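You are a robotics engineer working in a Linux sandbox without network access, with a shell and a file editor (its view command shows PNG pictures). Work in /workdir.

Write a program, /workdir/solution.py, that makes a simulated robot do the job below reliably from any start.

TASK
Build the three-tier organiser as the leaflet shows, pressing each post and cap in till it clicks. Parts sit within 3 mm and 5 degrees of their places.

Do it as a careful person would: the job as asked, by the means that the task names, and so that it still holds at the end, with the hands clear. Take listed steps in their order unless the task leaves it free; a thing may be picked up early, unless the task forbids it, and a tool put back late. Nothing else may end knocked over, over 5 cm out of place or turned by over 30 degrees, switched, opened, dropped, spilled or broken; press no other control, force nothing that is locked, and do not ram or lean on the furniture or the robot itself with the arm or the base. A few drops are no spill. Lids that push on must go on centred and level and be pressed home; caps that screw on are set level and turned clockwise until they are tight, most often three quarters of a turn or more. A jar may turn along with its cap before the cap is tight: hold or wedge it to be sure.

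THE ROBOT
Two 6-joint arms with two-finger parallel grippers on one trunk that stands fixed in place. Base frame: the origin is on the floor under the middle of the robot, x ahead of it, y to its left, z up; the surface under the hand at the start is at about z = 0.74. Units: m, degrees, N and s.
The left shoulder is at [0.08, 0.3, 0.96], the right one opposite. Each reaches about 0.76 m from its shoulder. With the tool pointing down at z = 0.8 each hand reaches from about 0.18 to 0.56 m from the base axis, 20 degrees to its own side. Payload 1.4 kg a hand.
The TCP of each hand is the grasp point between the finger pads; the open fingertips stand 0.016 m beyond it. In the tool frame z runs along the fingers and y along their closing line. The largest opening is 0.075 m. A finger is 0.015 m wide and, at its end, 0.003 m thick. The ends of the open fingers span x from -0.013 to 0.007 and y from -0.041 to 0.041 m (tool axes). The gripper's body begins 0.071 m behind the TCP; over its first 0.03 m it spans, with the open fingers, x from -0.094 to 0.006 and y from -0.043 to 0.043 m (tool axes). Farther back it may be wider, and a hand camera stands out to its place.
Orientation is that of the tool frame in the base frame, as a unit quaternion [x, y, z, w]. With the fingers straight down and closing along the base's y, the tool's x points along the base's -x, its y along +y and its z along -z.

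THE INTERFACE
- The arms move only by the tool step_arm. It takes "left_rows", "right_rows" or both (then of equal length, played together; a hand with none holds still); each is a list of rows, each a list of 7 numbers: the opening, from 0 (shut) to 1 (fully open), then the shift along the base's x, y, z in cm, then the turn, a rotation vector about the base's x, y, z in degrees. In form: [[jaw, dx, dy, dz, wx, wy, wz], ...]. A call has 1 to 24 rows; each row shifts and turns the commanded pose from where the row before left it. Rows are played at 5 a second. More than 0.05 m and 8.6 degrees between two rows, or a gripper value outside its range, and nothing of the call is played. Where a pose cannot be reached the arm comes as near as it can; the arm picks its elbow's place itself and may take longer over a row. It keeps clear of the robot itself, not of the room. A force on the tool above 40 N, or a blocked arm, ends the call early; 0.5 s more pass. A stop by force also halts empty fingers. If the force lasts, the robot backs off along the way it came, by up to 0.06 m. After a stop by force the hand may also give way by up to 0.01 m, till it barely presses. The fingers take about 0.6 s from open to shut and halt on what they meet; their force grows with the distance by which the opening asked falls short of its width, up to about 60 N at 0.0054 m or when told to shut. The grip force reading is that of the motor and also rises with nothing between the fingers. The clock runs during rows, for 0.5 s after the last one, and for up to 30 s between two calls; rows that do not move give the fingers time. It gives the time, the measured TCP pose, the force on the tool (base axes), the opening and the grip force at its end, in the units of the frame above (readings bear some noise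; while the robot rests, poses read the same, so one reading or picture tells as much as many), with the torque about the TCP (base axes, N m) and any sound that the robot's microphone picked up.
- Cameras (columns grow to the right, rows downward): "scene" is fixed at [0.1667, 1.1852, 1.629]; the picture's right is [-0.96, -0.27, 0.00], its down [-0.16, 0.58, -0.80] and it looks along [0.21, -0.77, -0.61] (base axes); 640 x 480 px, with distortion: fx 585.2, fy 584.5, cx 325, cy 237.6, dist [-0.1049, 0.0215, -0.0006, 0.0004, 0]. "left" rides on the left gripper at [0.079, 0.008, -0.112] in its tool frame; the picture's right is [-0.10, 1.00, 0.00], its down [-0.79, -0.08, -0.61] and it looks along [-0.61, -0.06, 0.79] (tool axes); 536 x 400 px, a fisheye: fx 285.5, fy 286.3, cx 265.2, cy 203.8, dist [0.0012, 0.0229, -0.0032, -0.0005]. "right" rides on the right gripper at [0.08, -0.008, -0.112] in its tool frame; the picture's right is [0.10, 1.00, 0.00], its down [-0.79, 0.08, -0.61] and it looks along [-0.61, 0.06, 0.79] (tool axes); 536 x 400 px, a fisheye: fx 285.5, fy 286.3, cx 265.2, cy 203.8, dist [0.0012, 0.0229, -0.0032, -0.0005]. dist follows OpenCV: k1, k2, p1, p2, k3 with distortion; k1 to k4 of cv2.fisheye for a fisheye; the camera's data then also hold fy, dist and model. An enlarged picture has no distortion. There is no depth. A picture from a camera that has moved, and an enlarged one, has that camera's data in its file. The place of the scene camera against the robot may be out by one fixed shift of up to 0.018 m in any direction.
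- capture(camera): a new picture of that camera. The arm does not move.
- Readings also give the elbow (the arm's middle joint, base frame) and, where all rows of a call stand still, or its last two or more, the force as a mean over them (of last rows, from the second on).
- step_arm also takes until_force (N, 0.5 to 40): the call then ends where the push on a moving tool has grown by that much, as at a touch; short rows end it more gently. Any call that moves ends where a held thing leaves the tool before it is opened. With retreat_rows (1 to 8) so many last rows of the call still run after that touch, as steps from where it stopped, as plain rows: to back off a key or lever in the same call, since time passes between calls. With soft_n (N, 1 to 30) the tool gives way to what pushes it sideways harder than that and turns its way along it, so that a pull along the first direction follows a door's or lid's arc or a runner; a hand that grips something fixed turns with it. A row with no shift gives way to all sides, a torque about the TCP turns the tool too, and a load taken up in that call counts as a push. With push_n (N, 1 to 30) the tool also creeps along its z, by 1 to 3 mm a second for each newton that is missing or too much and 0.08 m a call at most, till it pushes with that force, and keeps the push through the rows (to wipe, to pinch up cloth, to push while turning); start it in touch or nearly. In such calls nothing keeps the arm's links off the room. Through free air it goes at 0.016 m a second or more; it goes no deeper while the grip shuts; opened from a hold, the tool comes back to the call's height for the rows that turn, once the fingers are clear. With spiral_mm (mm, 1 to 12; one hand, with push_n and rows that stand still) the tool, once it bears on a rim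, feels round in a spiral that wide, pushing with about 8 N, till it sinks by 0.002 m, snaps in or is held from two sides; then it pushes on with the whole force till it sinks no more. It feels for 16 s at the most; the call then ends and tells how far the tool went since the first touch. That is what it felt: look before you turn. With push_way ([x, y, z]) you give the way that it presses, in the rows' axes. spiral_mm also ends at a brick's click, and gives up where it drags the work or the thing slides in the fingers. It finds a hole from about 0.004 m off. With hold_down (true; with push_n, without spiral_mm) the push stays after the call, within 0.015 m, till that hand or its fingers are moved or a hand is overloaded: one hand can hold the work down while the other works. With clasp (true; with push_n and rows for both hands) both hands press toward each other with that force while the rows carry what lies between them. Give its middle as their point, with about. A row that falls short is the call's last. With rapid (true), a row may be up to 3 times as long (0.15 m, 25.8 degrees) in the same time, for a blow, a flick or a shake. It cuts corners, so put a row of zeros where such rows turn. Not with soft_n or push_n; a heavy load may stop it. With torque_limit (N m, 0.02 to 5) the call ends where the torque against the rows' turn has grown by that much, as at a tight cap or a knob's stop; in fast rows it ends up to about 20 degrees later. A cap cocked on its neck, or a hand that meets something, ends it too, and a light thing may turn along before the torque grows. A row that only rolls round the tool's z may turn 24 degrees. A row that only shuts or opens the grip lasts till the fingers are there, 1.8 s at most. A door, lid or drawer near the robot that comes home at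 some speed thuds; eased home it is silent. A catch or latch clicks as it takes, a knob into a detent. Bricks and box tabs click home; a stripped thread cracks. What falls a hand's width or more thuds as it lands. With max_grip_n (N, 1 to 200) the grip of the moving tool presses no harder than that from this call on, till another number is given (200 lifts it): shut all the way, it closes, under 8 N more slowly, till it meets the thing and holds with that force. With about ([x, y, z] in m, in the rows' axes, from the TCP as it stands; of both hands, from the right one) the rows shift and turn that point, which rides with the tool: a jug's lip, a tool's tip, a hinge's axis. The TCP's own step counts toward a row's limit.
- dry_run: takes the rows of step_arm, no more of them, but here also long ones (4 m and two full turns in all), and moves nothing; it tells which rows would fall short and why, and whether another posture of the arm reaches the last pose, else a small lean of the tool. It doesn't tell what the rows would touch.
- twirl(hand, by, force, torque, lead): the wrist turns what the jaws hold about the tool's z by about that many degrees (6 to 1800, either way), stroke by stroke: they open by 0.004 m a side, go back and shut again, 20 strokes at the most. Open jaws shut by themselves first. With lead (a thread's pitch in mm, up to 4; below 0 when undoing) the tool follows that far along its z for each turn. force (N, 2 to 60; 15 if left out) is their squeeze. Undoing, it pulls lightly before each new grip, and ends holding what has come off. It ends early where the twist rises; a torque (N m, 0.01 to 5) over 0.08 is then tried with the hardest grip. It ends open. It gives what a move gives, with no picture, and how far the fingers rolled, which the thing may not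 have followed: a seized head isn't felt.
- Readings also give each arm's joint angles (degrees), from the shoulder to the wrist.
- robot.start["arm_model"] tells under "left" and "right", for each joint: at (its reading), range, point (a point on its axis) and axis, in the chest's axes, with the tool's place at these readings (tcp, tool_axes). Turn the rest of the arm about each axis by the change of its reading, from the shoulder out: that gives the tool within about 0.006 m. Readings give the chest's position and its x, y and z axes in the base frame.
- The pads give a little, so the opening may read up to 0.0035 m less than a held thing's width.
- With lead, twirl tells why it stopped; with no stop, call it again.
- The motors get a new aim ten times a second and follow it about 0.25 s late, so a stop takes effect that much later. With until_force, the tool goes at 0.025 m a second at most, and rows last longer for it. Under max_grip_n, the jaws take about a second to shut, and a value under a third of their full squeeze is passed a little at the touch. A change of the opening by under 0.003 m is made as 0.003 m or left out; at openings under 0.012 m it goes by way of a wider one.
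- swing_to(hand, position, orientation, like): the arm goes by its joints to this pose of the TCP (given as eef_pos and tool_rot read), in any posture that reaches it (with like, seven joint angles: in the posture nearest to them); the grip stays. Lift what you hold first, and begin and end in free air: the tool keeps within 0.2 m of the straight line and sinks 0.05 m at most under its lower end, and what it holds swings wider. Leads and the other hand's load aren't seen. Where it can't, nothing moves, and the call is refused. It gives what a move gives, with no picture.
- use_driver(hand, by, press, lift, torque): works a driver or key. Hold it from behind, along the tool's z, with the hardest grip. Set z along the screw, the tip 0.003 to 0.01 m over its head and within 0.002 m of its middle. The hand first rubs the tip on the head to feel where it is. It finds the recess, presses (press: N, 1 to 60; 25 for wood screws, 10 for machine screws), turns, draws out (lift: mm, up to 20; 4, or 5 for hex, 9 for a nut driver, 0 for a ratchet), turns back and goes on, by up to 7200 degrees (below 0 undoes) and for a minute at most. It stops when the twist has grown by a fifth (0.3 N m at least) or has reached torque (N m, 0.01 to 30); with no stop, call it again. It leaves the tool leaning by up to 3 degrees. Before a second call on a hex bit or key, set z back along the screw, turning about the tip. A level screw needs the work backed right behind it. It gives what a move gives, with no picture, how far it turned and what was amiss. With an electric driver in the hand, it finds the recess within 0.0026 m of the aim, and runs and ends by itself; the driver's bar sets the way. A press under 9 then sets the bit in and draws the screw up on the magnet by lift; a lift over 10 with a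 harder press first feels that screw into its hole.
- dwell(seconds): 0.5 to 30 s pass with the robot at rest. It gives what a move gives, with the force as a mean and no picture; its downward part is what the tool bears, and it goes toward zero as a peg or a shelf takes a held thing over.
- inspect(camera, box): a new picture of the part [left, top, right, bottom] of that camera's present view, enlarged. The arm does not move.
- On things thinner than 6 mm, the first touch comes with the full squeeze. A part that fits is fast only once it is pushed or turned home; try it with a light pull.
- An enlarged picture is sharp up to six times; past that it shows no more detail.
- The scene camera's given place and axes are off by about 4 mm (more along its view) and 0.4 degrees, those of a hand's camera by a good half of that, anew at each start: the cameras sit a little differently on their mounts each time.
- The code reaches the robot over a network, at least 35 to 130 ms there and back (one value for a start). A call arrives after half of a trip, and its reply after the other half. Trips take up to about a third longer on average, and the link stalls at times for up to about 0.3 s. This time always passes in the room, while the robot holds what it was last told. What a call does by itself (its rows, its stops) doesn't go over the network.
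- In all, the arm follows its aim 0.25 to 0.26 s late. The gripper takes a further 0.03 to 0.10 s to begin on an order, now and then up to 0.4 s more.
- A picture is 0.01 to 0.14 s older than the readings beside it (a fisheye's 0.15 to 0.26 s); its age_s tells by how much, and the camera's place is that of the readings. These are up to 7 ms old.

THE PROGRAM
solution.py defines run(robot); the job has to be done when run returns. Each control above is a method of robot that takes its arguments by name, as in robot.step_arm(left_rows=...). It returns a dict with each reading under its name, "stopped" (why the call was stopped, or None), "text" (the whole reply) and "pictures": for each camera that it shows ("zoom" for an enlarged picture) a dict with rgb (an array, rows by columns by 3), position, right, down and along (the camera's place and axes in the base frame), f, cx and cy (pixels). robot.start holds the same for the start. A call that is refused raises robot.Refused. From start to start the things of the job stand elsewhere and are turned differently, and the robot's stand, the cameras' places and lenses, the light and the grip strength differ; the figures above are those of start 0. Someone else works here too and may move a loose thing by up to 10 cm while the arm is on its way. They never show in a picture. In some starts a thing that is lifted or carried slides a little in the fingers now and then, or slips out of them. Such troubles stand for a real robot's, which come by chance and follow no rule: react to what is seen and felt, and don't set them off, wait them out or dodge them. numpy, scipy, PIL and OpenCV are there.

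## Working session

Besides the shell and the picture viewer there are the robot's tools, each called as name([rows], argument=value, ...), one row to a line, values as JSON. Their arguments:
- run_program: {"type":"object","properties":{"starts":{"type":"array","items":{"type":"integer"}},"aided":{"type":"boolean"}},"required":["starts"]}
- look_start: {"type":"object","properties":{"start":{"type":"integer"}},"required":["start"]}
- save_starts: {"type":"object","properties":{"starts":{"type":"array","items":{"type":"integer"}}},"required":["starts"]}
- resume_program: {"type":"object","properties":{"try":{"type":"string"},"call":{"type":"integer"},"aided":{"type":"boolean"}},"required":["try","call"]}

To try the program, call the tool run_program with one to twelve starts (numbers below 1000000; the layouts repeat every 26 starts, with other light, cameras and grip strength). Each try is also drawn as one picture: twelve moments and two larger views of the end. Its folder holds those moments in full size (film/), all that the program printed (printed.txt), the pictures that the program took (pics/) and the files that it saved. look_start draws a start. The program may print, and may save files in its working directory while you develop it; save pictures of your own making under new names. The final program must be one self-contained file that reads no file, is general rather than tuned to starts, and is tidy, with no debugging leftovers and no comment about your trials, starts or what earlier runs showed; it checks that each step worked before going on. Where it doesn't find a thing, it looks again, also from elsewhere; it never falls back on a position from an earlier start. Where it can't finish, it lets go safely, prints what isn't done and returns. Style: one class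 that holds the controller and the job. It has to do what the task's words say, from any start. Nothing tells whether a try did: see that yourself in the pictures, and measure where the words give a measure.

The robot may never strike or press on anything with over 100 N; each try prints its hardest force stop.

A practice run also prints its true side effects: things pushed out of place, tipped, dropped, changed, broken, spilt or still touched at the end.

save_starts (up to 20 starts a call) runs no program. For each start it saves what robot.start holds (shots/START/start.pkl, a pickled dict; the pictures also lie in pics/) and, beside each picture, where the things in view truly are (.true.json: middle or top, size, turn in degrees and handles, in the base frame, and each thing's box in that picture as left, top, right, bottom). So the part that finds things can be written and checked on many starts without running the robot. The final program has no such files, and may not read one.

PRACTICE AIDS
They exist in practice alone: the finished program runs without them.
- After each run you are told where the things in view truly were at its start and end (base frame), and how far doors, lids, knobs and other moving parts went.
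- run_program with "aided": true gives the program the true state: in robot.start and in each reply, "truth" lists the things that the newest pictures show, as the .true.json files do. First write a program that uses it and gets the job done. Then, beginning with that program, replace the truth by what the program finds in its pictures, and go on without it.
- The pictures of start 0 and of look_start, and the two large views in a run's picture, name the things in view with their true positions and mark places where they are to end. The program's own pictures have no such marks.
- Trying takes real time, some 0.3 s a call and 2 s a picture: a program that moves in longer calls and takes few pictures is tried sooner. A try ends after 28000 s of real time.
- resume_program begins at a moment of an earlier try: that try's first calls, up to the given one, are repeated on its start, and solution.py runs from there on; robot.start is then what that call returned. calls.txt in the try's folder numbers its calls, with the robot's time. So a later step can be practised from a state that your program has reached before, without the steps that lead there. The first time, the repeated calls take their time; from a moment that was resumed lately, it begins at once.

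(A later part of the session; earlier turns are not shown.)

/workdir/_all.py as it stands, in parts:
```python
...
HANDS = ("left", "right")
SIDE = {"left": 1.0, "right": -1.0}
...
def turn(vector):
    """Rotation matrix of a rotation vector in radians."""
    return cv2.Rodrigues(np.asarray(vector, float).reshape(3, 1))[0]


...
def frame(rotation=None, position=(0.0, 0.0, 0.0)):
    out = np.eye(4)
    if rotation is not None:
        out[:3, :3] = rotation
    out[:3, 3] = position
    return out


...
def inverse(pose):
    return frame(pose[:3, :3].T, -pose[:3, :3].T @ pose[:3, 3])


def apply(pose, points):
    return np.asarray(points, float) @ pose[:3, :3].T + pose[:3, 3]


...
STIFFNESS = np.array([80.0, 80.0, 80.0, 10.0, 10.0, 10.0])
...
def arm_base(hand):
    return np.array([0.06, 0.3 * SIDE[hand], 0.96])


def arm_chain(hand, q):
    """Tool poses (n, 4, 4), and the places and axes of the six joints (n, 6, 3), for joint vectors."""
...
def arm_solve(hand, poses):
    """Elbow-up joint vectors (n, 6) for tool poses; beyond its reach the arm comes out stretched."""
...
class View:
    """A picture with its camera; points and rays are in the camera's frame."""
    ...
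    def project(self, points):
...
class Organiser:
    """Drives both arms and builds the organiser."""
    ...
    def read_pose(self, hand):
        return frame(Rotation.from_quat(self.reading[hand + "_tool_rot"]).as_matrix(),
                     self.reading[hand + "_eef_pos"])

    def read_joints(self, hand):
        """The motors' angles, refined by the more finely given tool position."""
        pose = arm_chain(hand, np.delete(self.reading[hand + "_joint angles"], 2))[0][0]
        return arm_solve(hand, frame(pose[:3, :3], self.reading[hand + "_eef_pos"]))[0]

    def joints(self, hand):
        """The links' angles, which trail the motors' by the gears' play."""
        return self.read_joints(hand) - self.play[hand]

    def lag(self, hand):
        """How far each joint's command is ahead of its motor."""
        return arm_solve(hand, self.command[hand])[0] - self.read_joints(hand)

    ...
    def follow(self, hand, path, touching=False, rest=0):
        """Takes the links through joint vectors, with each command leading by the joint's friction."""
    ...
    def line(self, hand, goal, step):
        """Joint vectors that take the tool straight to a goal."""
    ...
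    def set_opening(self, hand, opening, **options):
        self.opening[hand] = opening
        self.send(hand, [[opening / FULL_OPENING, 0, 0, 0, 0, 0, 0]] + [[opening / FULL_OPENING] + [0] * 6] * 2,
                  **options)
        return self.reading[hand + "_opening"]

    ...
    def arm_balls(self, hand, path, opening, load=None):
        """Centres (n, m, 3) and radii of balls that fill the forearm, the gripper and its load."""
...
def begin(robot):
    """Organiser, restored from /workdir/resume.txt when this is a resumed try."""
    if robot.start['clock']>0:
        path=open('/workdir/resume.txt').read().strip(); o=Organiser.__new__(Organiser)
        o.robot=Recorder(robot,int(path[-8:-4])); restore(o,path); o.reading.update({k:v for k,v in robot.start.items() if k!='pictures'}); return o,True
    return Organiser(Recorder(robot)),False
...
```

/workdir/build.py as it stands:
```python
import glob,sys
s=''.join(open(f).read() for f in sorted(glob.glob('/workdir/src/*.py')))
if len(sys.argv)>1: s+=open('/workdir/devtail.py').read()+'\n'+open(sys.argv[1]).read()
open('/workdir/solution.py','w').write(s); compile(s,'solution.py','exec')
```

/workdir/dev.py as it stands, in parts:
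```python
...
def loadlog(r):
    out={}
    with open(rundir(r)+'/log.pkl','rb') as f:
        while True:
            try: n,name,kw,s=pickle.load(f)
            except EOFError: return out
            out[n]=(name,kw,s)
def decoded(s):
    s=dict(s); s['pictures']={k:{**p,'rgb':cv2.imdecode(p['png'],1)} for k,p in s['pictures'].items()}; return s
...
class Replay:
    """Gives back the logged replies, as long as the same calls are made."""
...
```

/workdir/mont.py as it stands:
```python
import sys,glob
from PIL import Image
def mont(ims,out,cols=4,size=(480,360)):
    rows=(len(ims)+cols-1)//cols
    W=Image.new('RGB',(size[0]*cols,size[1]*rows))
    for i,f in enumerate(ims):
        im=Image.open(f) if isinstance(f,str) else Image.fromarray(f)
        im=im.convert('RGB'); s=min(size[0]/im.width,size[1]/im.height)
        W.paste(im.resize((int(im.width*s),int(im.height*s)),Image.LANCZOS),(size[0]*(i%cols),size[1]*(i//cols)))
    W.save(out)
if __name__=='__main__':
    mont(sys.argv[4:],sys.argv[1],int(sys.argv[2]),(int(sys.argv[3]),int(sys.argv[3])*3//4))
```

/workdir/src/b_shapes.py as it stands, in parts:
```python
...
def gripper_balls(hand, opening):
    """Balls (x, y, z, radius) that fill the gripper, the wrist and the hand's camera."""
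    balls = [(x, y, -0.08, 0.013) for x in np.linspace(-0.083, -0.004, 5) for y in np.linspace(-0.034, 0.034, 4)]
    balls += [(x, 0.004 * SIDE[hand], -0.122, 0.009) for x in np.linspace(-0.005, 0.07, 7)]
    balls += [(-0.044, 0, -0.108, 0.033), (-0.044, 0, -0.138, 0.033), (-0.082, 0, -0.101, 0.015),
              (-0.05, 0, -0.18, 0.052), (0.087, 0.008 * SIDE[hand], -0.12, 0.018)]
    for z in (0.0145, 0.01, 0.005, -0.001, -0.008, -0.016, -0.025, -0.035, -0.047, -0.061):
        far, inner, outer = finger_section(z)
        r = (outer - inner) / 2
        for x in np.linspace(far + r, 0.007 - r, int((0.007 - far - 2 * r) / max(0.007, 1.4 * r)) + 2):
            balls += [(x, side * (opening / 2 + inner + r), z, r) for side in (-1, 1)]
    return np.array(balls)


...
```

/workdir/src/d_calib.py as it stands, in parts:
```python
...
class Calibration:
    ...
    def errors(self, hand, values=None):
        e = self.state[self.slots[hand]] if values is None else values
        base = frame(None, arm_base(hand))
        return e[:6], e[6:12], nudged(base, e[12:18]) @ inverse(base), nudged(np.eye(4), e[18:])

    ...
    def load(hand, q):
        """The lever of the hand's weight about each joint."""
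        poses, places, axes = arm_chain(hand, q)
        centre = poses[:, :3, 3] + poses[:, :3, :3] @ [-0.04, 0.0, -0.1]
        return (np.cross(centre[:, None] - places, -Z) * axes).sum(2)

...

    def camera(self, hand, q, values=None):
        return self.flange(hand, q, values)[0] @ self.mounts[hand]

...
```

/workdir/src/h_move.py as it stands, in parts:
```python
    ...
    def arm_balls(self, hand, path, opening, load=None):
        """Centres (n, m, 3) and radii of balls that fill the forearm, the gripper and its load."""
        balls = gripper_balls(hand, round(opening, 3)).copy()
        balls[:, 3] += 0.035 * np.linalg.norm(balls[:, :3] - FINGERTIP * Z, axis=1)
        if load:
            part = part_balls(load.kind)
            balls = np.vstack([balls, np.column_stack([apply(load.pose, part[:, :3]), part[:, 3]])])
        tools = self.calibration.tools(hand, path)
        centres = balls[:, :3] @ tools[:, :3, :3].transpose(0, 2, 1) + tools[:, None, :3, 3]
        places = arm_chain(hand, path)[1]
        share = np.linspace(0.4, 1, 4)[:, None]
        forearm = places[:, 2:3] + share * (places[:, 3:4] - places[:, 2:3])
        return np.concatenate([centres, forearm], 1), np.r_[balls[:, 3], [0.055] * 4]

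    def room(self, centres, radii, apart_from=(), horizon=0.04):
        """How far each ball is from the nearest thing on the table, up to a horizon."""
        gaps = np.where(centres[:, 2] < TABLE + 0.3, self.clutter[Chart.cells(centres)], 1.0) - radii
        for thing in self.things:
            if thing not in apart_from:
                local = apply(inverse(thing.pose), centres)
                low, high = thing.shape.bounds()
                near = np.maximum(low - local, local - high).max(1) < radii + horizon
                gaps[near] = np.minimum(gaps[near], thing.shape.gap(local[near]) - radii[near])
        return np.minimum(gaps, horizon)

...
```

View /workdir/pics/a.png

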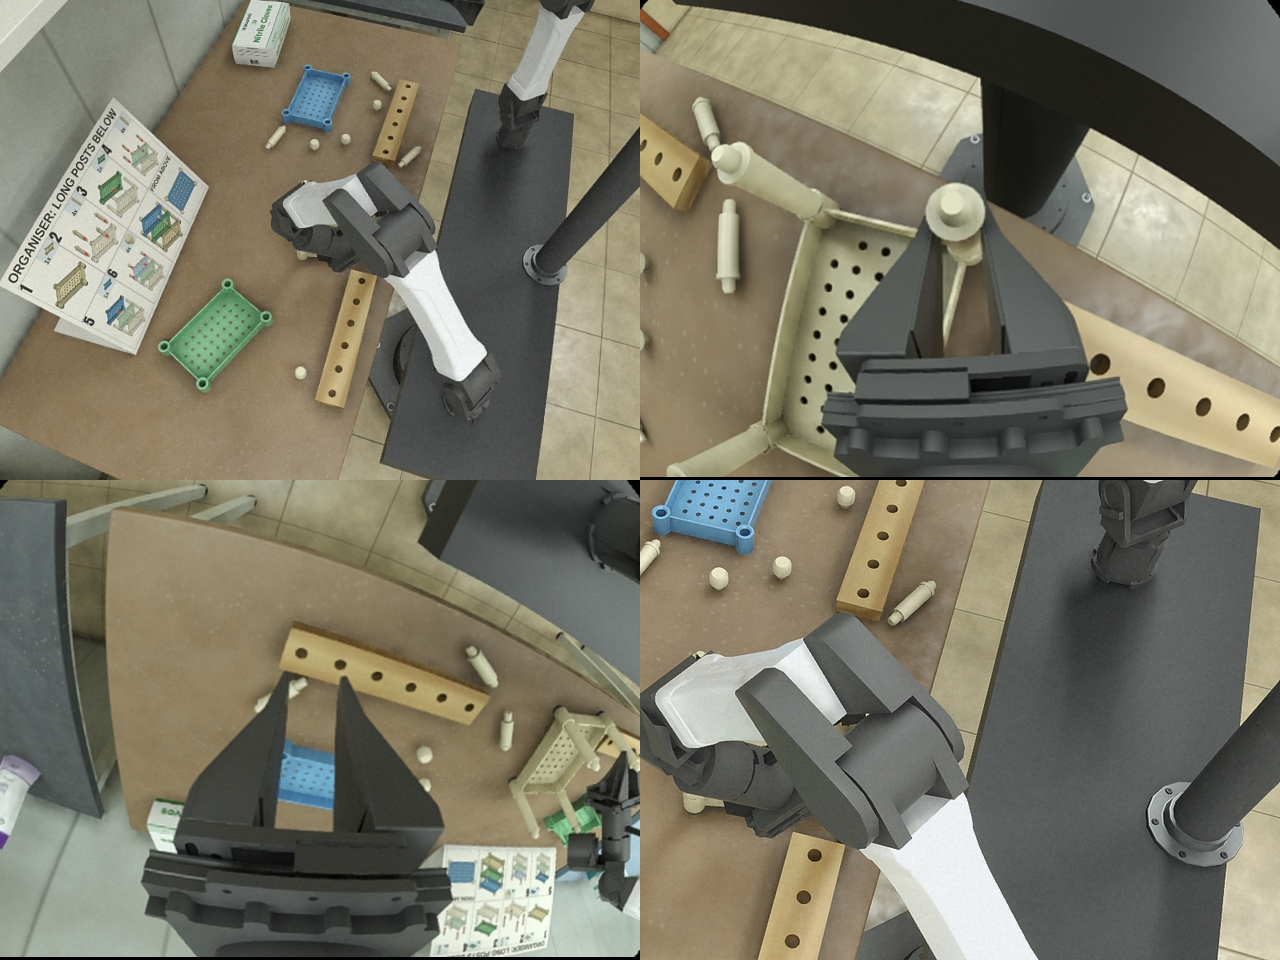

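```bash
cd /workdir && cat > x/e.py <<'EOF'
def run(robot):
    o,_=begin(robot); cam=View(robot.start['pictures']['scene'])
    o.set_opening('left',0.03)
    for q in ([0,20,80,40,90,0],[0,20,80,40,140,0],[-60,20,80,0,40,60],[-10,30,70,-10,30,-60],[40,20,80,70,45,50],[-75,20,80,70,90,0]):
        o.follow('left',np.linspace(o.joints('left'),q,12)[1:],rest=2)
        T,pl,ax=arm_chain('left',o.joints('left')); c=cam.project(apply(inverse(cam.pose),pl[0,4]*0.7+0.3*T[0,:3,3]))[0]
        o.robot.inspect(camera='scene',box=[int(max(c[0]-110,0)),int(max(c[1]-110,0)),int(min(c[0]+110,640)),int(min(c[1]+110,480))])
EOF
python3 build.py x/e.py
```

```text
(no output)
```

run_program(starts=[1])

```text
start 1: the program crashed; ended at 13 s after 7 calls; force stops 0; side effects: none; picture: runs/017_start1/film.png
truly, at the start (base frame, m): small cream tray middle [0.527, 0.002, 0.759], turned 177.0 degrees; small green tray middle [0.533, 0.299, 0.755], turned 68.0 degrees; small blue tray middle [0.551, -0.377, 0.755], turned -89.0 degrees; long post middle [0.282, 0.243, 0.8], turned -87.0 degrees; long post middle [0.284, 0.195, 0.8], turned -87.0 degrees; long post middle [0.286, 0.147, 0.8], turned -87.0 degrees; long post middle [0.288, 0.099, 0.8], turned -87.0 degrees; short post middle [0.606, -0.217, 0.75], turned 78.0 degrees; short post middle [0.406, -0.496, 0.75], turned 143.0 degrees; short post middle [0.271, -0.264, 0.75], turned 64.0 degrees; short post middle [0.353, -0.148, 0.75], turned -144.0 degrees; post cap middle [0.391, 0.1, 0.753], turned -104.0 degrees; post cap middle [0.347, 0.319, 0.753], turned -162.0 degrees; post cap middle [0.392, -0.4, 0.753], turned 167.0 degrees; post cap middle [0.503, -0.22, 0.753], turned -2.0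 degrees; post holder middle [0.33, -0.37, 0.75], turned -90.0 degrees
truly, at the end (base frame, m): small cream tray middle [0.527, 0.002, 0.759], turned 177.0 degrees; small green tray middle [0.533, 0.299, 0.755], turned 68.0 degrees; small blue tray middle [0.551, -0.377, 0.755], turned -89.0 degrees; long post middle [0.282, 0.243, 0.8], turned -87.0 degrees; long post middle [0.284, 0.195, 0.8], turned -87.0 degrees; long post middle [0.286, 0.147, 0.8], turned -87.0 degrees; long post middle [0.288, 0.099, 0.8], turned -87.0 degrees; short post middle [0.606, -0.217, 0.75], turned 78.0 degrees; short post middle [0.406, -0.496, 0.75], turned 143.0 degrees; short post middle [0.271, -0.264, 0.75], turned 64.0 degrees; short post middle [0.353, -0.148, 0.75], turned -144.0 degrees; post cap middle [0.391, 0.1, 0.753], turned -104.0 degrees; post cap middle [0.347, 0.319, 0.753], turned -162.0 degrees; post cap middle [0.392, -0.4, 0.753], turned 167.0 degrees; post cap middle [0.503, -0.22, 0.753], turned -2.0 degrees; post holder middle [0.33, -0.37, 0.75], turned -90.0 degrees
Traceback (most recent call last):
  File "solution.py", line 1950, in run
    o.robot.inspect(camera='scene',box=[int(max(c[0]-110,0)),int(max(c[1]-110,0)),int(min(c[0]+110,640)),int(min(c[1]+110,480))])
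    ~~~~~~~~~~~~~~~^^^^^^^^^^^^^^^^^^^^^^^^^^^^^^^^^^^^^^^^^^^^^^^^^^^^^^^^^^^^^^^^^^^^^^^^^^^^^^^^^^^^^^^^^^^^^^^^^^^^^^^^^^^^^^
  File "solution.py", line 1873, in call
    t=time.time(); r=getattr(self.robot,name)(**kw); self.n+=1; self.wait+=time.time()-t
                     ~~~~~~~~~~~~~~~~~~~~~~~~^^^^^^
Refused: 554 is not a number from 0 to 480
```

```bash
cd /workdir && cat > x/e.py <<'EOF'
def run(robot):
    o,_=begin(robot); cam=View(robot.start['pictures']['scene'])
    o.set_opening('left',0.03)
    for q in ([40,20,80,40,90,0],[40,20,80,40,140,0],[25,20,80,10,40,60],[55,30,70,-10,30,-60],[40,20,80,70,45,50],[75,10,80,70,90,90]):
        o.follow('left',np.linspace(o.joints('left'),q,12)[1:],rest=2)
        T,pl,ax=arm_chain('left',o.joints('left')); c=cam.project(apply(inverse(cam.pose),pl[0,4]*0.7+0.3*T[0,:3,3]))[0]
        c=np.clip(c,110,[530,370])
        o.robot.inspect(camera='scene',box=[int(c[0]-110),int(c[1]-110),int(c[0]+110),int(c[1]+110)])
EOF
python3 build.py x/e.py
cat > t12.py <<'EOF'
from dev import *
r=int(sys.argv[1]); log=loadlog(r); ims=[]; reading={}
o=Organiser(Replay(r))
for n,(name,kw,s) in log.items():
    o.reading.update({k:v for k,v in s.items() if k!='pictures'})
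    if name=='inspect':
        v=View(decoded(s)['pictures']['zoom']); im=v.rgb.astype(np.uint8).copy()
        c,rad=o.arm_balls('left',o.read_joints('left')[None],0.03); p=apply(inverse(v.pose),c[0])
        for px,z,rr in zip(v.project(p),p[:,2],rad):
            if rr>0.02: cv2.circle(im,tuple(np.round(px).astype(int)),int(rr*v.focal[0]/z),(255,0,0),1,cv2.LINE_AA)
        T,pl,ax=arm_chain('left',o.read_joints('left'))
        for j,col in((3,(0,255,0)),(4,(0,0,255)),(5,(255,255,0))):
            a=v.project(apply(inverse(v.pose),[pl[0,j],pl[0,j]+0.05*ax[0,j]])).round().astype(int); cv2.arrowedLine(im,tuple(a[0]),tuple(a[1]),col,2)
        ims.append(im)
mont(ims,'pics/a.png',3,(560,560))
EOF
```

```text
(no output)
```

run_program(starts=[1])

```text
start 1: the program ran to its end; ended at 30 s after 14 calls; force stops 0; side effects: none; picture: runs/018_start1/film.png
truly, at the start (base frame, m): small cream tray middle [0.527, 0.002, 0.759], turned 177.0 degrees; small green tray middle [0.533, 0.299, 0.755], turned 68.0 degrees; small blue tray middle [0.551, -0.377, 0.755], turned -89.0 degrees; long post middle [0.282, 0.243, 0.8], turned -87.0 degrees; long post middle [0.284, 0.195, 0.8], turned -87.0 degrees; long post middle [0.286, 0.147, 0.8], turned -87.0 degrees; long post middle [0.288, 0.099, 0.8], turned -87.0 degrees; short post middle [0.606, -0.217, 0.75], turned 78.0 degrees; short post middle [0.406, -0.496, 0.75], turned 143.0 degrees; short post middle [0.271, -0.264, 0.75], turned 64.0 degrees; short post middle [0.353, -0.148, 0.75], turned -144.0 degrees; post cap middle [0.391, 0.1, 0.753], turned -104.0 degrees; post cap middle [0.347, 0.319, 0.753], turned -162.0 degrees; post cap middle [0.392, -0.4, 0.753], turned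 167.0 degrees; post cap middle [0.503, -0.22, 0.753], turned -2.0 degrees; post holder middle [0.33, -0.37, 0.75], turned -90.0 degrees
truly, at the end (base frame, m): small cream tray middle [0.527, 0.002, 0.759], turned 177.0 degrees; small green tray middle [0.533, 0.299, 0.755], turned 68.0 degrees; small blue tray middle [0.551, -0.377, 0.755], turned -89.0 degrees; long post middle [0.282, 0.243, 0.8], turned -87.0 degrees; long post middle [0.284, 0.195, 0.8], turned -87.0 degrees; long post middle [0.286, 0.147, 0.8], turned -87.0 degrees; long post middle [0.288, 0.099, 0.8], turned -87.0 degrees; short post middle [0.606, -0.217, 0.75], turned 78.0 degrees; short post middle [0.406, -0.496, 0.75], turned 143.0 degrees; short post middle [0.271, -0.264, 0.75], turned 64.0 degrees; short post middle [0.353, -0.148, 0.75], turned -144.0 degrees; post cap middle [0.391, 0.1, 0.753], turned -104.0 degrees; post cap middle [0.347, 0.319, 0.753], turned -162.0 degrees; post cap middle [0.392, -0.4, 0.753], turned 167.0 degrees; post cap middle [0.503, -0.22, 0.753], turned -2.0 degrees; post holder middle [0.33, -0.37, 0.75], turned -90.0 degrees
```

```bash
cd /workdir && python3 t12.py 18
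```

```text
(no output)
```

View /workdir/pics/a.png

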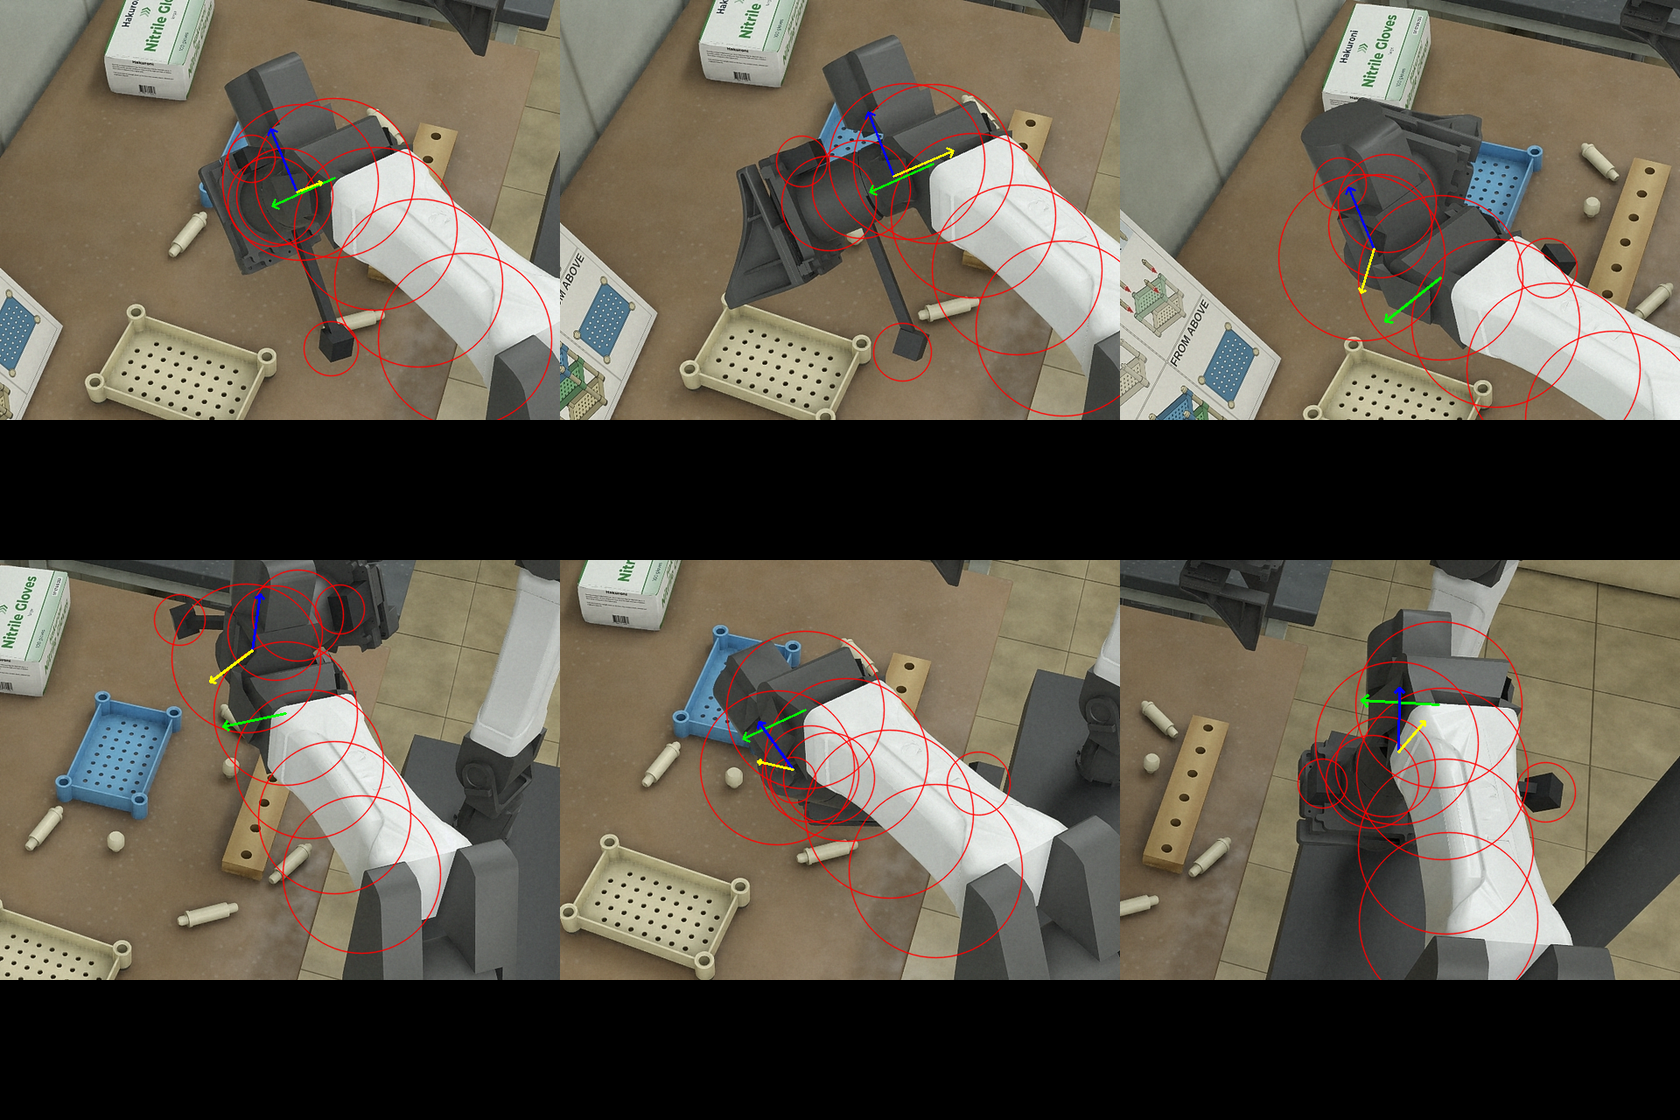

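```bash
cd /workdir && python3 - <<'EOF'
p='src/h_move.py'; s=open(p).read()
old=s[s.index("        places = arm_chain(hand, path)[1]"):s.index("    def room(")]
new='''        elbow, wrist, hub, outward = self.calibration.links(hand, path)
        arm = [(elbow + share * (wrist - elbow), 0.05) for share in (0.4, 0.6, 0.8, 1.0)]
        arm += [(hub + 0.052 * outward, 0.042), (hub + 0.075 * outward, 0.042),
                ((hub + wrist) / 2 + 0.04 * outward, 0.045)]
        return (np.concatenate([centres, np.stack([centre for centre, _ in arm], 1)], 1),
                np.r_[balls[:, 3], [radius for _, radius in arm]])

'''
s=s.replace(old,new); open(p,'w').write(s)
p='src/d_calib.py'; s=open(p).read()
s=s.replace('''    def camera(self, hand, q, values=None):''','''    def links(self, hand, q):
        """The elbow, the forearm's end, the wrist's hub and the way that its motor stands out."""
        offsets, sag, base, _ = self.errors(hand)
        _, places, axes = arm_chain(hand, q + offsets + sag * self.load(hand, q))
        return (*(apply(base, places[:, i]) for i in (2, 3, 4)), SIDE[hand] * axes[:, 4])

    def camera(self, hand, q, values=None):''')
open(p,'w').write(s)
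p='src/b_shapes.py'; s=open(p).read()
s=s.replace("(-0.05, 0, -0.18, 0.052)","(-0.044, 0, -0.168, 0.038)")
open(p,'w').write(s)
EOF
cat > t13.py <<'EOF'
from dev import *
r=int(sys.argv[1]); log=loadlog(r); ims=[]
for n in map(int,sys.argv[2:]):
    p=list(decoded(log[n][2])['pictures'].values())[0]; im=np.ascontiguousarray(p['rgb']); cv2.putText(im,f'{n}',(5,30),0,0.8,(255,255,0),2); ims.append(im)
mont(ims,'pics/a.png',min(len(ims),4),(440,440))
EOF
grep -n -E "inspect|capture" runs/015_start1/calls.txt | cut -c1-60 | awk -F: '$1>150' | tail -42 | awk '{printf "%s %s %s; ", $1,$2,$3}'; tail -8 runs/015_start1/notes.txt
```

```text
163:163 212.6 s; 171:171 219.8 s; 172:172 220.1 s; 191:191 251.9 s; 194:194 254.7 s; 202:202 262.9 s; 205:205 273.8 s; 206:206 273.9 s; 214:214 281.8 s; 215:215 282.0 s; 234:234 313.4 s; 239:239 318.2 s; 247:247 326.4 s; 250:250 337.0 s; 251:251 337.2 s; 260:260 345.9 s; 261:261 346.1 s; 269:269 353.4 s; 270:270 353.6 s; 287:287 377.7 s; 290:290 380.6 s; 298:298 388.6 s; 300:300 391.4 s; 301:301 391.6 s; 309:309 399.4 s; 310:310 399.6 s; 329:329 427.0 s; 333:333 430.7 s; 341:341 438.9 s; 343:343 444.3 s; 344:344 444.4 s; 358:358 470.7 s; 364:364 476.6 s; 390:390 514.8 s; 394:394 518.5 s; 417:417 554.9 s; 422:422 559.6 s; 447:447 598.9 s; 456:456 607.7 s; 482:482 647.4 s; 484:484 649.0 s; 492:492 657.5 s; False
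[ck 477 t=633] short
add short right cost 2.6 beta 48 pick [  0.  72.  44.  54.  53. -76.] place [ 18.  23. 109.  64.  46.  67.]
relocate short 0.71 100 [-4.88  1.33  1.12]
relocate short 0.7 85 [ 0.51 -0.07  0.5 ]
settled [6.33 0.34 4.66]
width 0.0173 50.2
load short 0.21 19 [-3.13  0.92 -0.29] [-0.19 -1.27  0.3 ]
```

```bash
cd /workdir && python3 t13.py 15 482 484 492 298 ; python3 - <<'EOF'
from dev import *
log=loadlog(15)
for n in range(478,492):
    name,kw,s=log[n]
    if name=='step_arm':
        h='right' if 'right_rows' in kw else 'left'
        print(n,h,np.array(kw[h+'_rows']).sum(0)[1:].round(2),(np.array(s[h+'_eef_pos'])*1000).round(1),s[h+'_force'],np.delete(s[h+'_joint angles'],2))
EOF
```

```text
478 left [-4.81 47.38  5.02  3.27 -1.43  6.43] [ 212.4  510.3 1003.2] [2.0, 1.5, 1.3] [-45.2  -0.9 100.2  78.   90.8 -59.7]
479 right [0. 0. 0. 0. 0. 0.] [ 214.7 -511.5 1003.7] [-0.1, -0.3, -0.3] [-45.5   0.2  98.9  78.8  90.  -60. ]
480 right [ 38.73  24.68 -17.97  24.93 -24.13  61.26] [ 599.8 -265.4  827.9] [-8.0, 0.9, -0.9] [ -2.5  63.6  43.7  62.7  55.7 -74.8]
481 right [ 0.79  3.65 -1.94  2.32 -1.23  4.44] [ 607.5 -231.1  808.2] [-7.1, -0.3, 1.0] [  0.4  67.7  40.9  60.8  53.3 -76.1]
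483 right [-0.5   0.34 -1.26  0.49  0.29 -0.28] [ 601.2 -227.5  787.8] [7.5, -0.4, 0.7] [  0.7  67.6  45.7  56.9  52.9 -76.1]
485 right [-0.15 -0.84 -1.78  0.24  1.2  -1.2 ] [ 603.4 -230.5  779.8] [-7.2, 0.9, 1.2] [  0.2  68.7  45.5  55.8  52.5 -75.6]
486 right [-0.07 -0.   -0.7  -0.    0.04  0.  ] [ 603.8 -230.5  775.8] [5.7, -0.5, 0.2] [  0.2  69.   45.9  55.   52.5 -75.6]
487 right [ 0.04 -0.28 -0.99 -1.08 -0.61  0.52] [ 604.4 -231.1  764.9] [5.8, 0.5, -0.4] [  0.2  69.7  46.9  53.1  52.6 -75.9]
488 right [-0.17  0.75 -0.46 -0.23 -0.    0.82] [ 601.8 -227.6  759. ] [-0.7, 0.9, 0.6] [  0.6  69.8  48.1  52.   52.8 -75.9]
489 right [ 1.13 -0.8   0.57  0.02 -1.85 -0.85] [ 610.5 -230.9  762.3] [-10.1, 1.3, 1.6] [  0.3  70.3  46.5  51.6  52.8 -76. ]
490 right [0. 0. 0. 0. 0. 0.] [ 611.8 -230.9  763.1] [-5.6, 0.5, 0.9] [  0.3  70.4  46.2  51.6  52.8 -76. ]
491 right [ 0.62  0.03  6.83  0.02 -1.93  0.03] [ 613.3 -231.   811.3] [-0.5, 0.5, -1.7] [  0.2  67.5  41.   59.5  52.8 -76. ]
```

View /workdir/pics/a.png

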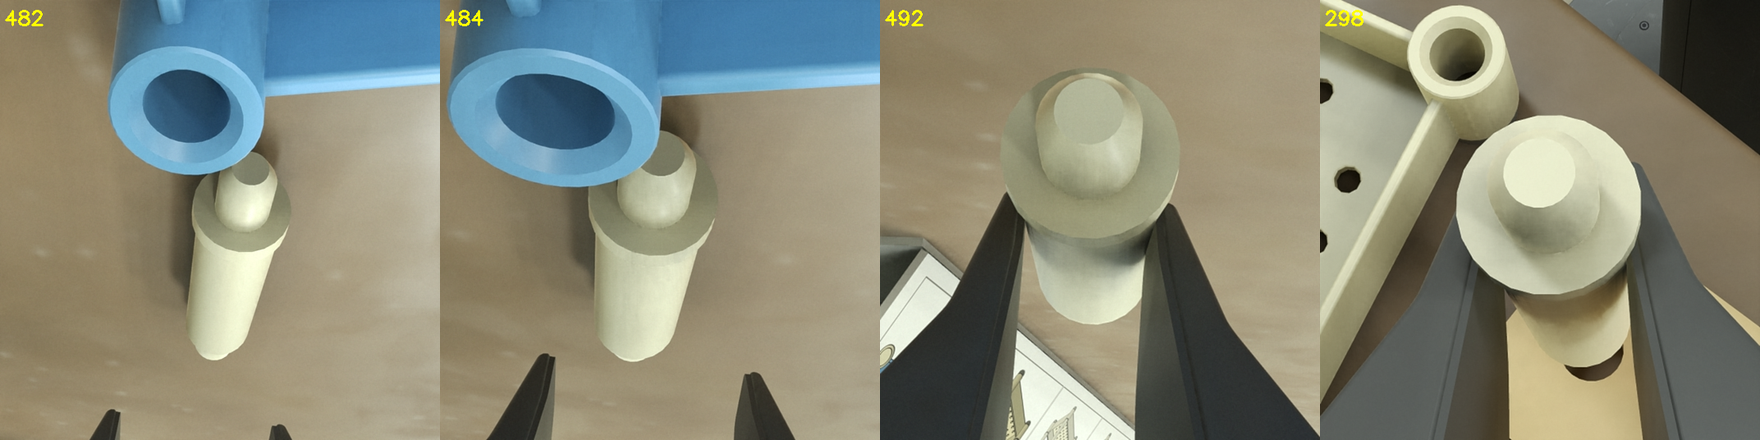

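```bash
cd /workdir && cat > fr.py <<'EOF'
from dev import *
def moves(r):
    """per step_arm call: hand, q before, q after, command before, command after, rows, text"""
    log=loadlog(r); s0=log[min(log)][2]; out=[]
    rd=lambda s,h: arm_solve(h,frame(arm_chain(h,np.delete(s[h+'_joint angles'],2))[0][0][:3,:3],s[h+'_eef_pos']))[0]
    cmd={h:frame(Rotation.from_quat(s0[h+'_tool_rot']).as_matrix(),s0[h+'_eef_pos']) for h in HANDS}
    q={h:rd(s0,h) for h in HANDS}
    for n,(name,kw,s) in log.items():
        if name!='step_arm': continue
        for h in HANDS:
            if h+'_rows' in kw:
                c0=arm_solve(h,cmd[h])[0]; path=[c0]
                for row in kw[h+'_rows']:
                    cmd[h]=frame(turn(np.radians(row[4:]))@cmd[h][:3,:3],cmd[h][:3,3]+np.array(row[1:4])/100); path.append(arm_solve(h,cmd[h])[0])
                q1=rd(s,h); out.append(dict(n=n,h=h,q0=q[h],q1=q1,c0=c0,c1=path[-1],path=np.array(path),jaw=s[h+'_opening'],F=np.array(s[h+'_force']))); q[h]=q1
    return out
if __name__=='__main__':
    import matplotlib; matplotlib.use('Agg'); import matplotlib.pyplot as plt
    M=moves(int(sys.argv[1])); fig,ax=plt.subplots(2,6,figsize=(20,8))
    for i,h in enumerate(HANDS):
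        m=[x for x in M if x['h']==h and x['F'][2]<4]
        d=np.array([x['q1']-x['q0'] for x in m]); lag=np.array([x['c1']-x['q1'] for x in m]); q=np.array([x['q1'] for x in m])
        T,pl,a=arm_chain(h,q); reach=np.hypot(*(pl[:,4]-arm_base(h))[:,:2].T)
        for j in range(6):
            ax[i,j].scatter(np.arcsinh(d[:,j]/0.1),lag[:,j],c=reach,s=9,cmap='jet'); ax[i,j].set_title(f'{h} J{j+1}'); ax[i,j].grid()
    plt.tight_layout(); plt.savefig('pics/a.png',dpi=85)
EOF
python3 fr.py 15
```

```text
Traceback (most recent call last):
  File "/workdir/fr.py", line 18, in <module>
    import matplotlib; matplotlib.use('Agg'); import matplotlib.pyplot as plt
    ^^^^^^^^^^^^^^^^^
ModuleNotFoundError: No module named 'matplotlib'
```

View /workdir/pics/a.png

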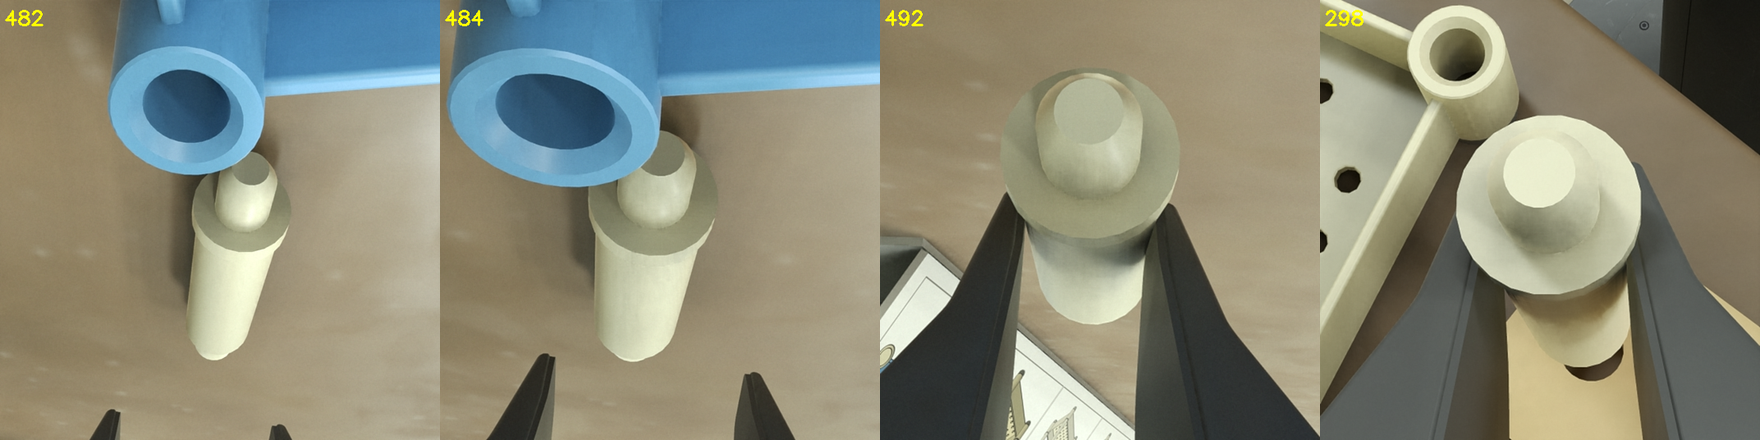

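```bash
cd /workdir && cat > plot.py <<'EOF'
import numpy as np, cv2
def scatter(x,y,c=None,title='',size=(300,300),xl=None,yl=None):
    im=np.full((size[1],size[0],3),255,np.uint8); x=np.asarray(x,float); y=np.asarray(y,float)
    xl=xl or (x.min()-1e-9,x.max()+1e-9); yl=yl or (y.min()-1e-9,y.max()+1e-9)
    P=lambda a,b:(int(35+(a-xl[0])/(xl[1]-xl[0])*(size[0]-45)),int(size[1]-20-(b-yl[0])/(yl[1]-yl[0])*(size[1]-40)))
    for lim,isx in((xl,1),(yl,0)):
        st=10**np.floor(np.log10((lim[1]-lim[0])/2)); st*= (2 if (lim[1]-lim[0])/st>8 else 1); st*=(2.5 if (lim[1]-lim[0])/st>8 else 1)
        for t in np.arange(np.ceil(lim[0]/st)*st,lim[1],st):
            a,b=(P(t,yl[0]),P(t,yl[1])) if isx else (P(xl[0],t),P(xl[1],t)); cv2.line(im,a,b,(120,120,120) if abs(t)<1e-9 else (220,220,220))
            cv2.putText(im,f'{round(t,4):g}',(a[0]-8,a[1]+14) if isx else (2,a[1]+4),0,0.35,(0,0,0))
    c=np.zeros(len(x)) if c is None else np.asarray(c,float); col=cv2.applyColorMap(np.uint8((c-c.min())/(np.ptp(c)+1e-9)*255)[:,None],cv2.COLORMAP_JET)[:,0,::-1]
    for a,b,k in zip(x,y,col): cv2.circle(im,P(a,b),2,tuple(int(v) for v in k),-1)
    cv2.putText(im,title,(40,13),0,0.45,(0,0,0)); return im
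def sheet(ims,cols,out='pics/a.png'):
    ims=ims+[np.full_like(ims[0],255)]*(-len(ims)%cols)
    cv2.imwrite(out,np.vstack([np.hstack(ims[i:i+cols]) for i in range(0,len(ims),cols)])[:,:,::-1])
EOF
python3 - <<'EOF'
s=open('/workdir/fr.py').read(); s=s[:s.index("if __name__")]
s+='''if __name__=='__main__':
    from plot import *
    M=moves(int(sys.argv[1])); ims=[]
    for i,h in enumerate(HANDS):
        m=[x for x in M if x['h']==h and x['F'][2]<4]
        d=np.array([x['q1']-x['q0'] for x in m]); lag=np.array([x['c1']-x['q1'] for x in m]); q=np.array([x['q1'] for x in m])
        T,pl,a=arm_chain(h,q); reach=np.hypot(*(pl[:,4]-arm_base(h))[:,:2].T)
        for j in range(6): ims.append(scatter(np.arcsinh(d[:,j]/0.1),lag[:,j],reach,f'{h} J{j+1}',(300,340),(-7,7),(-2,2)))
    sheet(ims,6)
'''
open('/workdir/fr.py','w').write(s)
EOF
python3 fr.py 15
```

```text
(no output)
```

View /workdir/pics/a.png

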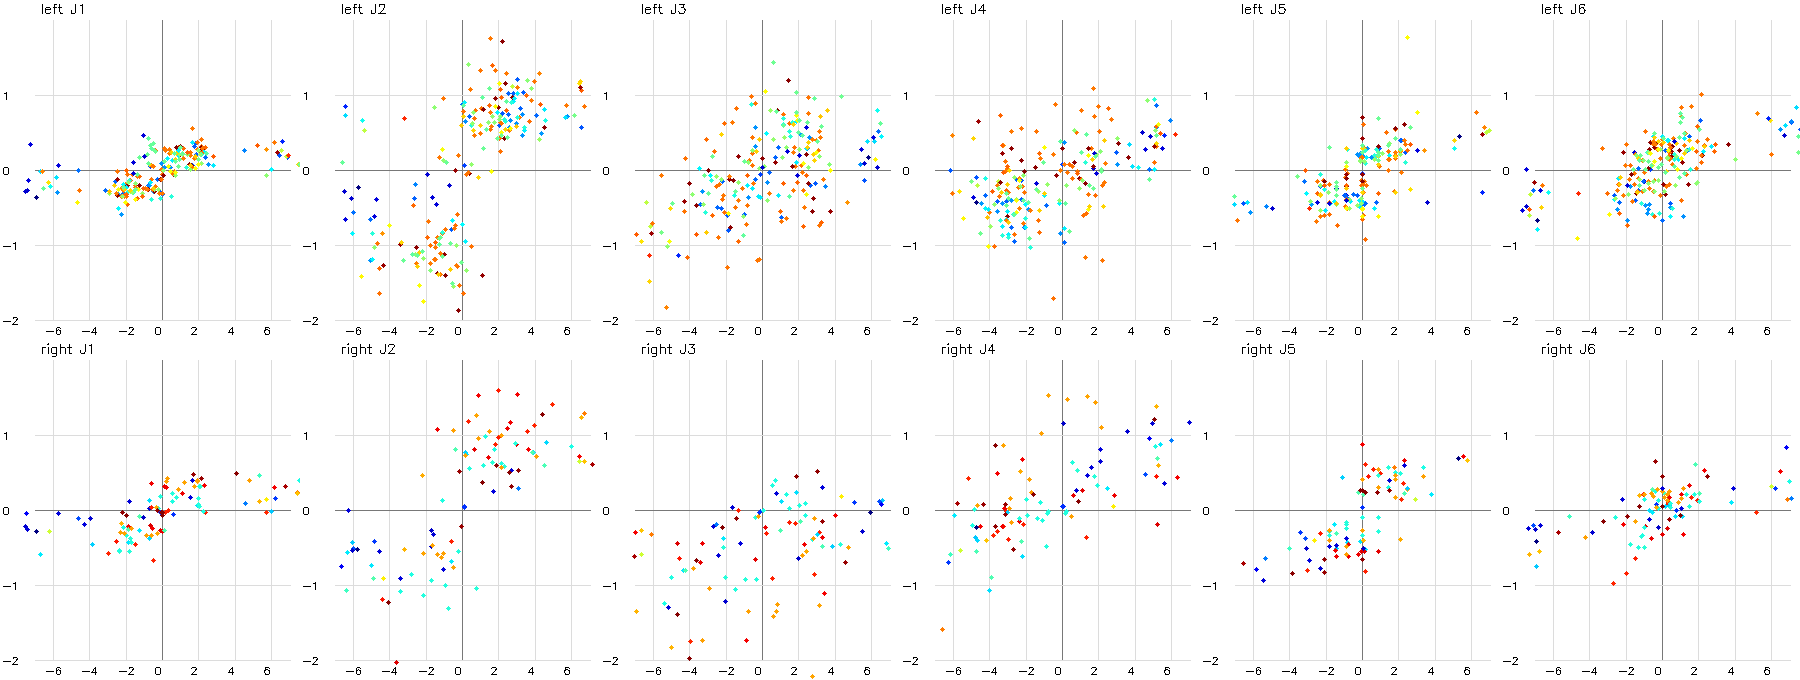

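```bash
cd /workdir && cat > fr2.py <<'EOF'
from fr import *
from plot import *
r=int(sys.argv[1]); M=moves(r); log=loadlog(r); ims=[]; ims2=[]
h=sys.argv[2]
m=[x for x in M if x['h']==h]
q=np.array([x['q1'] for x in m]); T,pl,a=arm_chain(h,q)
F=np.array([x['F'] for x in m]); Mo=np.array([log[x['n']][2][h+'_moment'] for x in m])
tau=(np.cross(a,T[:,None,:3,3]-pl)*F[:,None]).sum(2)+(a*Mo[:,None]).sum(2)
lag=np.array([x['c1']-x['q1'] for x in m]); d=np.array([x['q1']-x['q0'] for x in m]); n=np.array([x['n'] for x in m])
lf=-np.degrees(tau/STIFFNESS)
for j in range(6):
    ims.append(scatter(lf[:,j],lag[:,j],n,f'J{j+1} lag vs force lag',(300,300),(-2,2),(-2,2)))
    ims2.append(scatter(np.arcsinh(d[:,j]/0.1),lf[:,j],F[:,2]>4,f'J{j+1} force lag vs move',(300,300),(-7,7),(-2,2)))
sheet(ims+ims2,6)
EOF
python3 fr2.py 15 left
```

```text
(no output)
```

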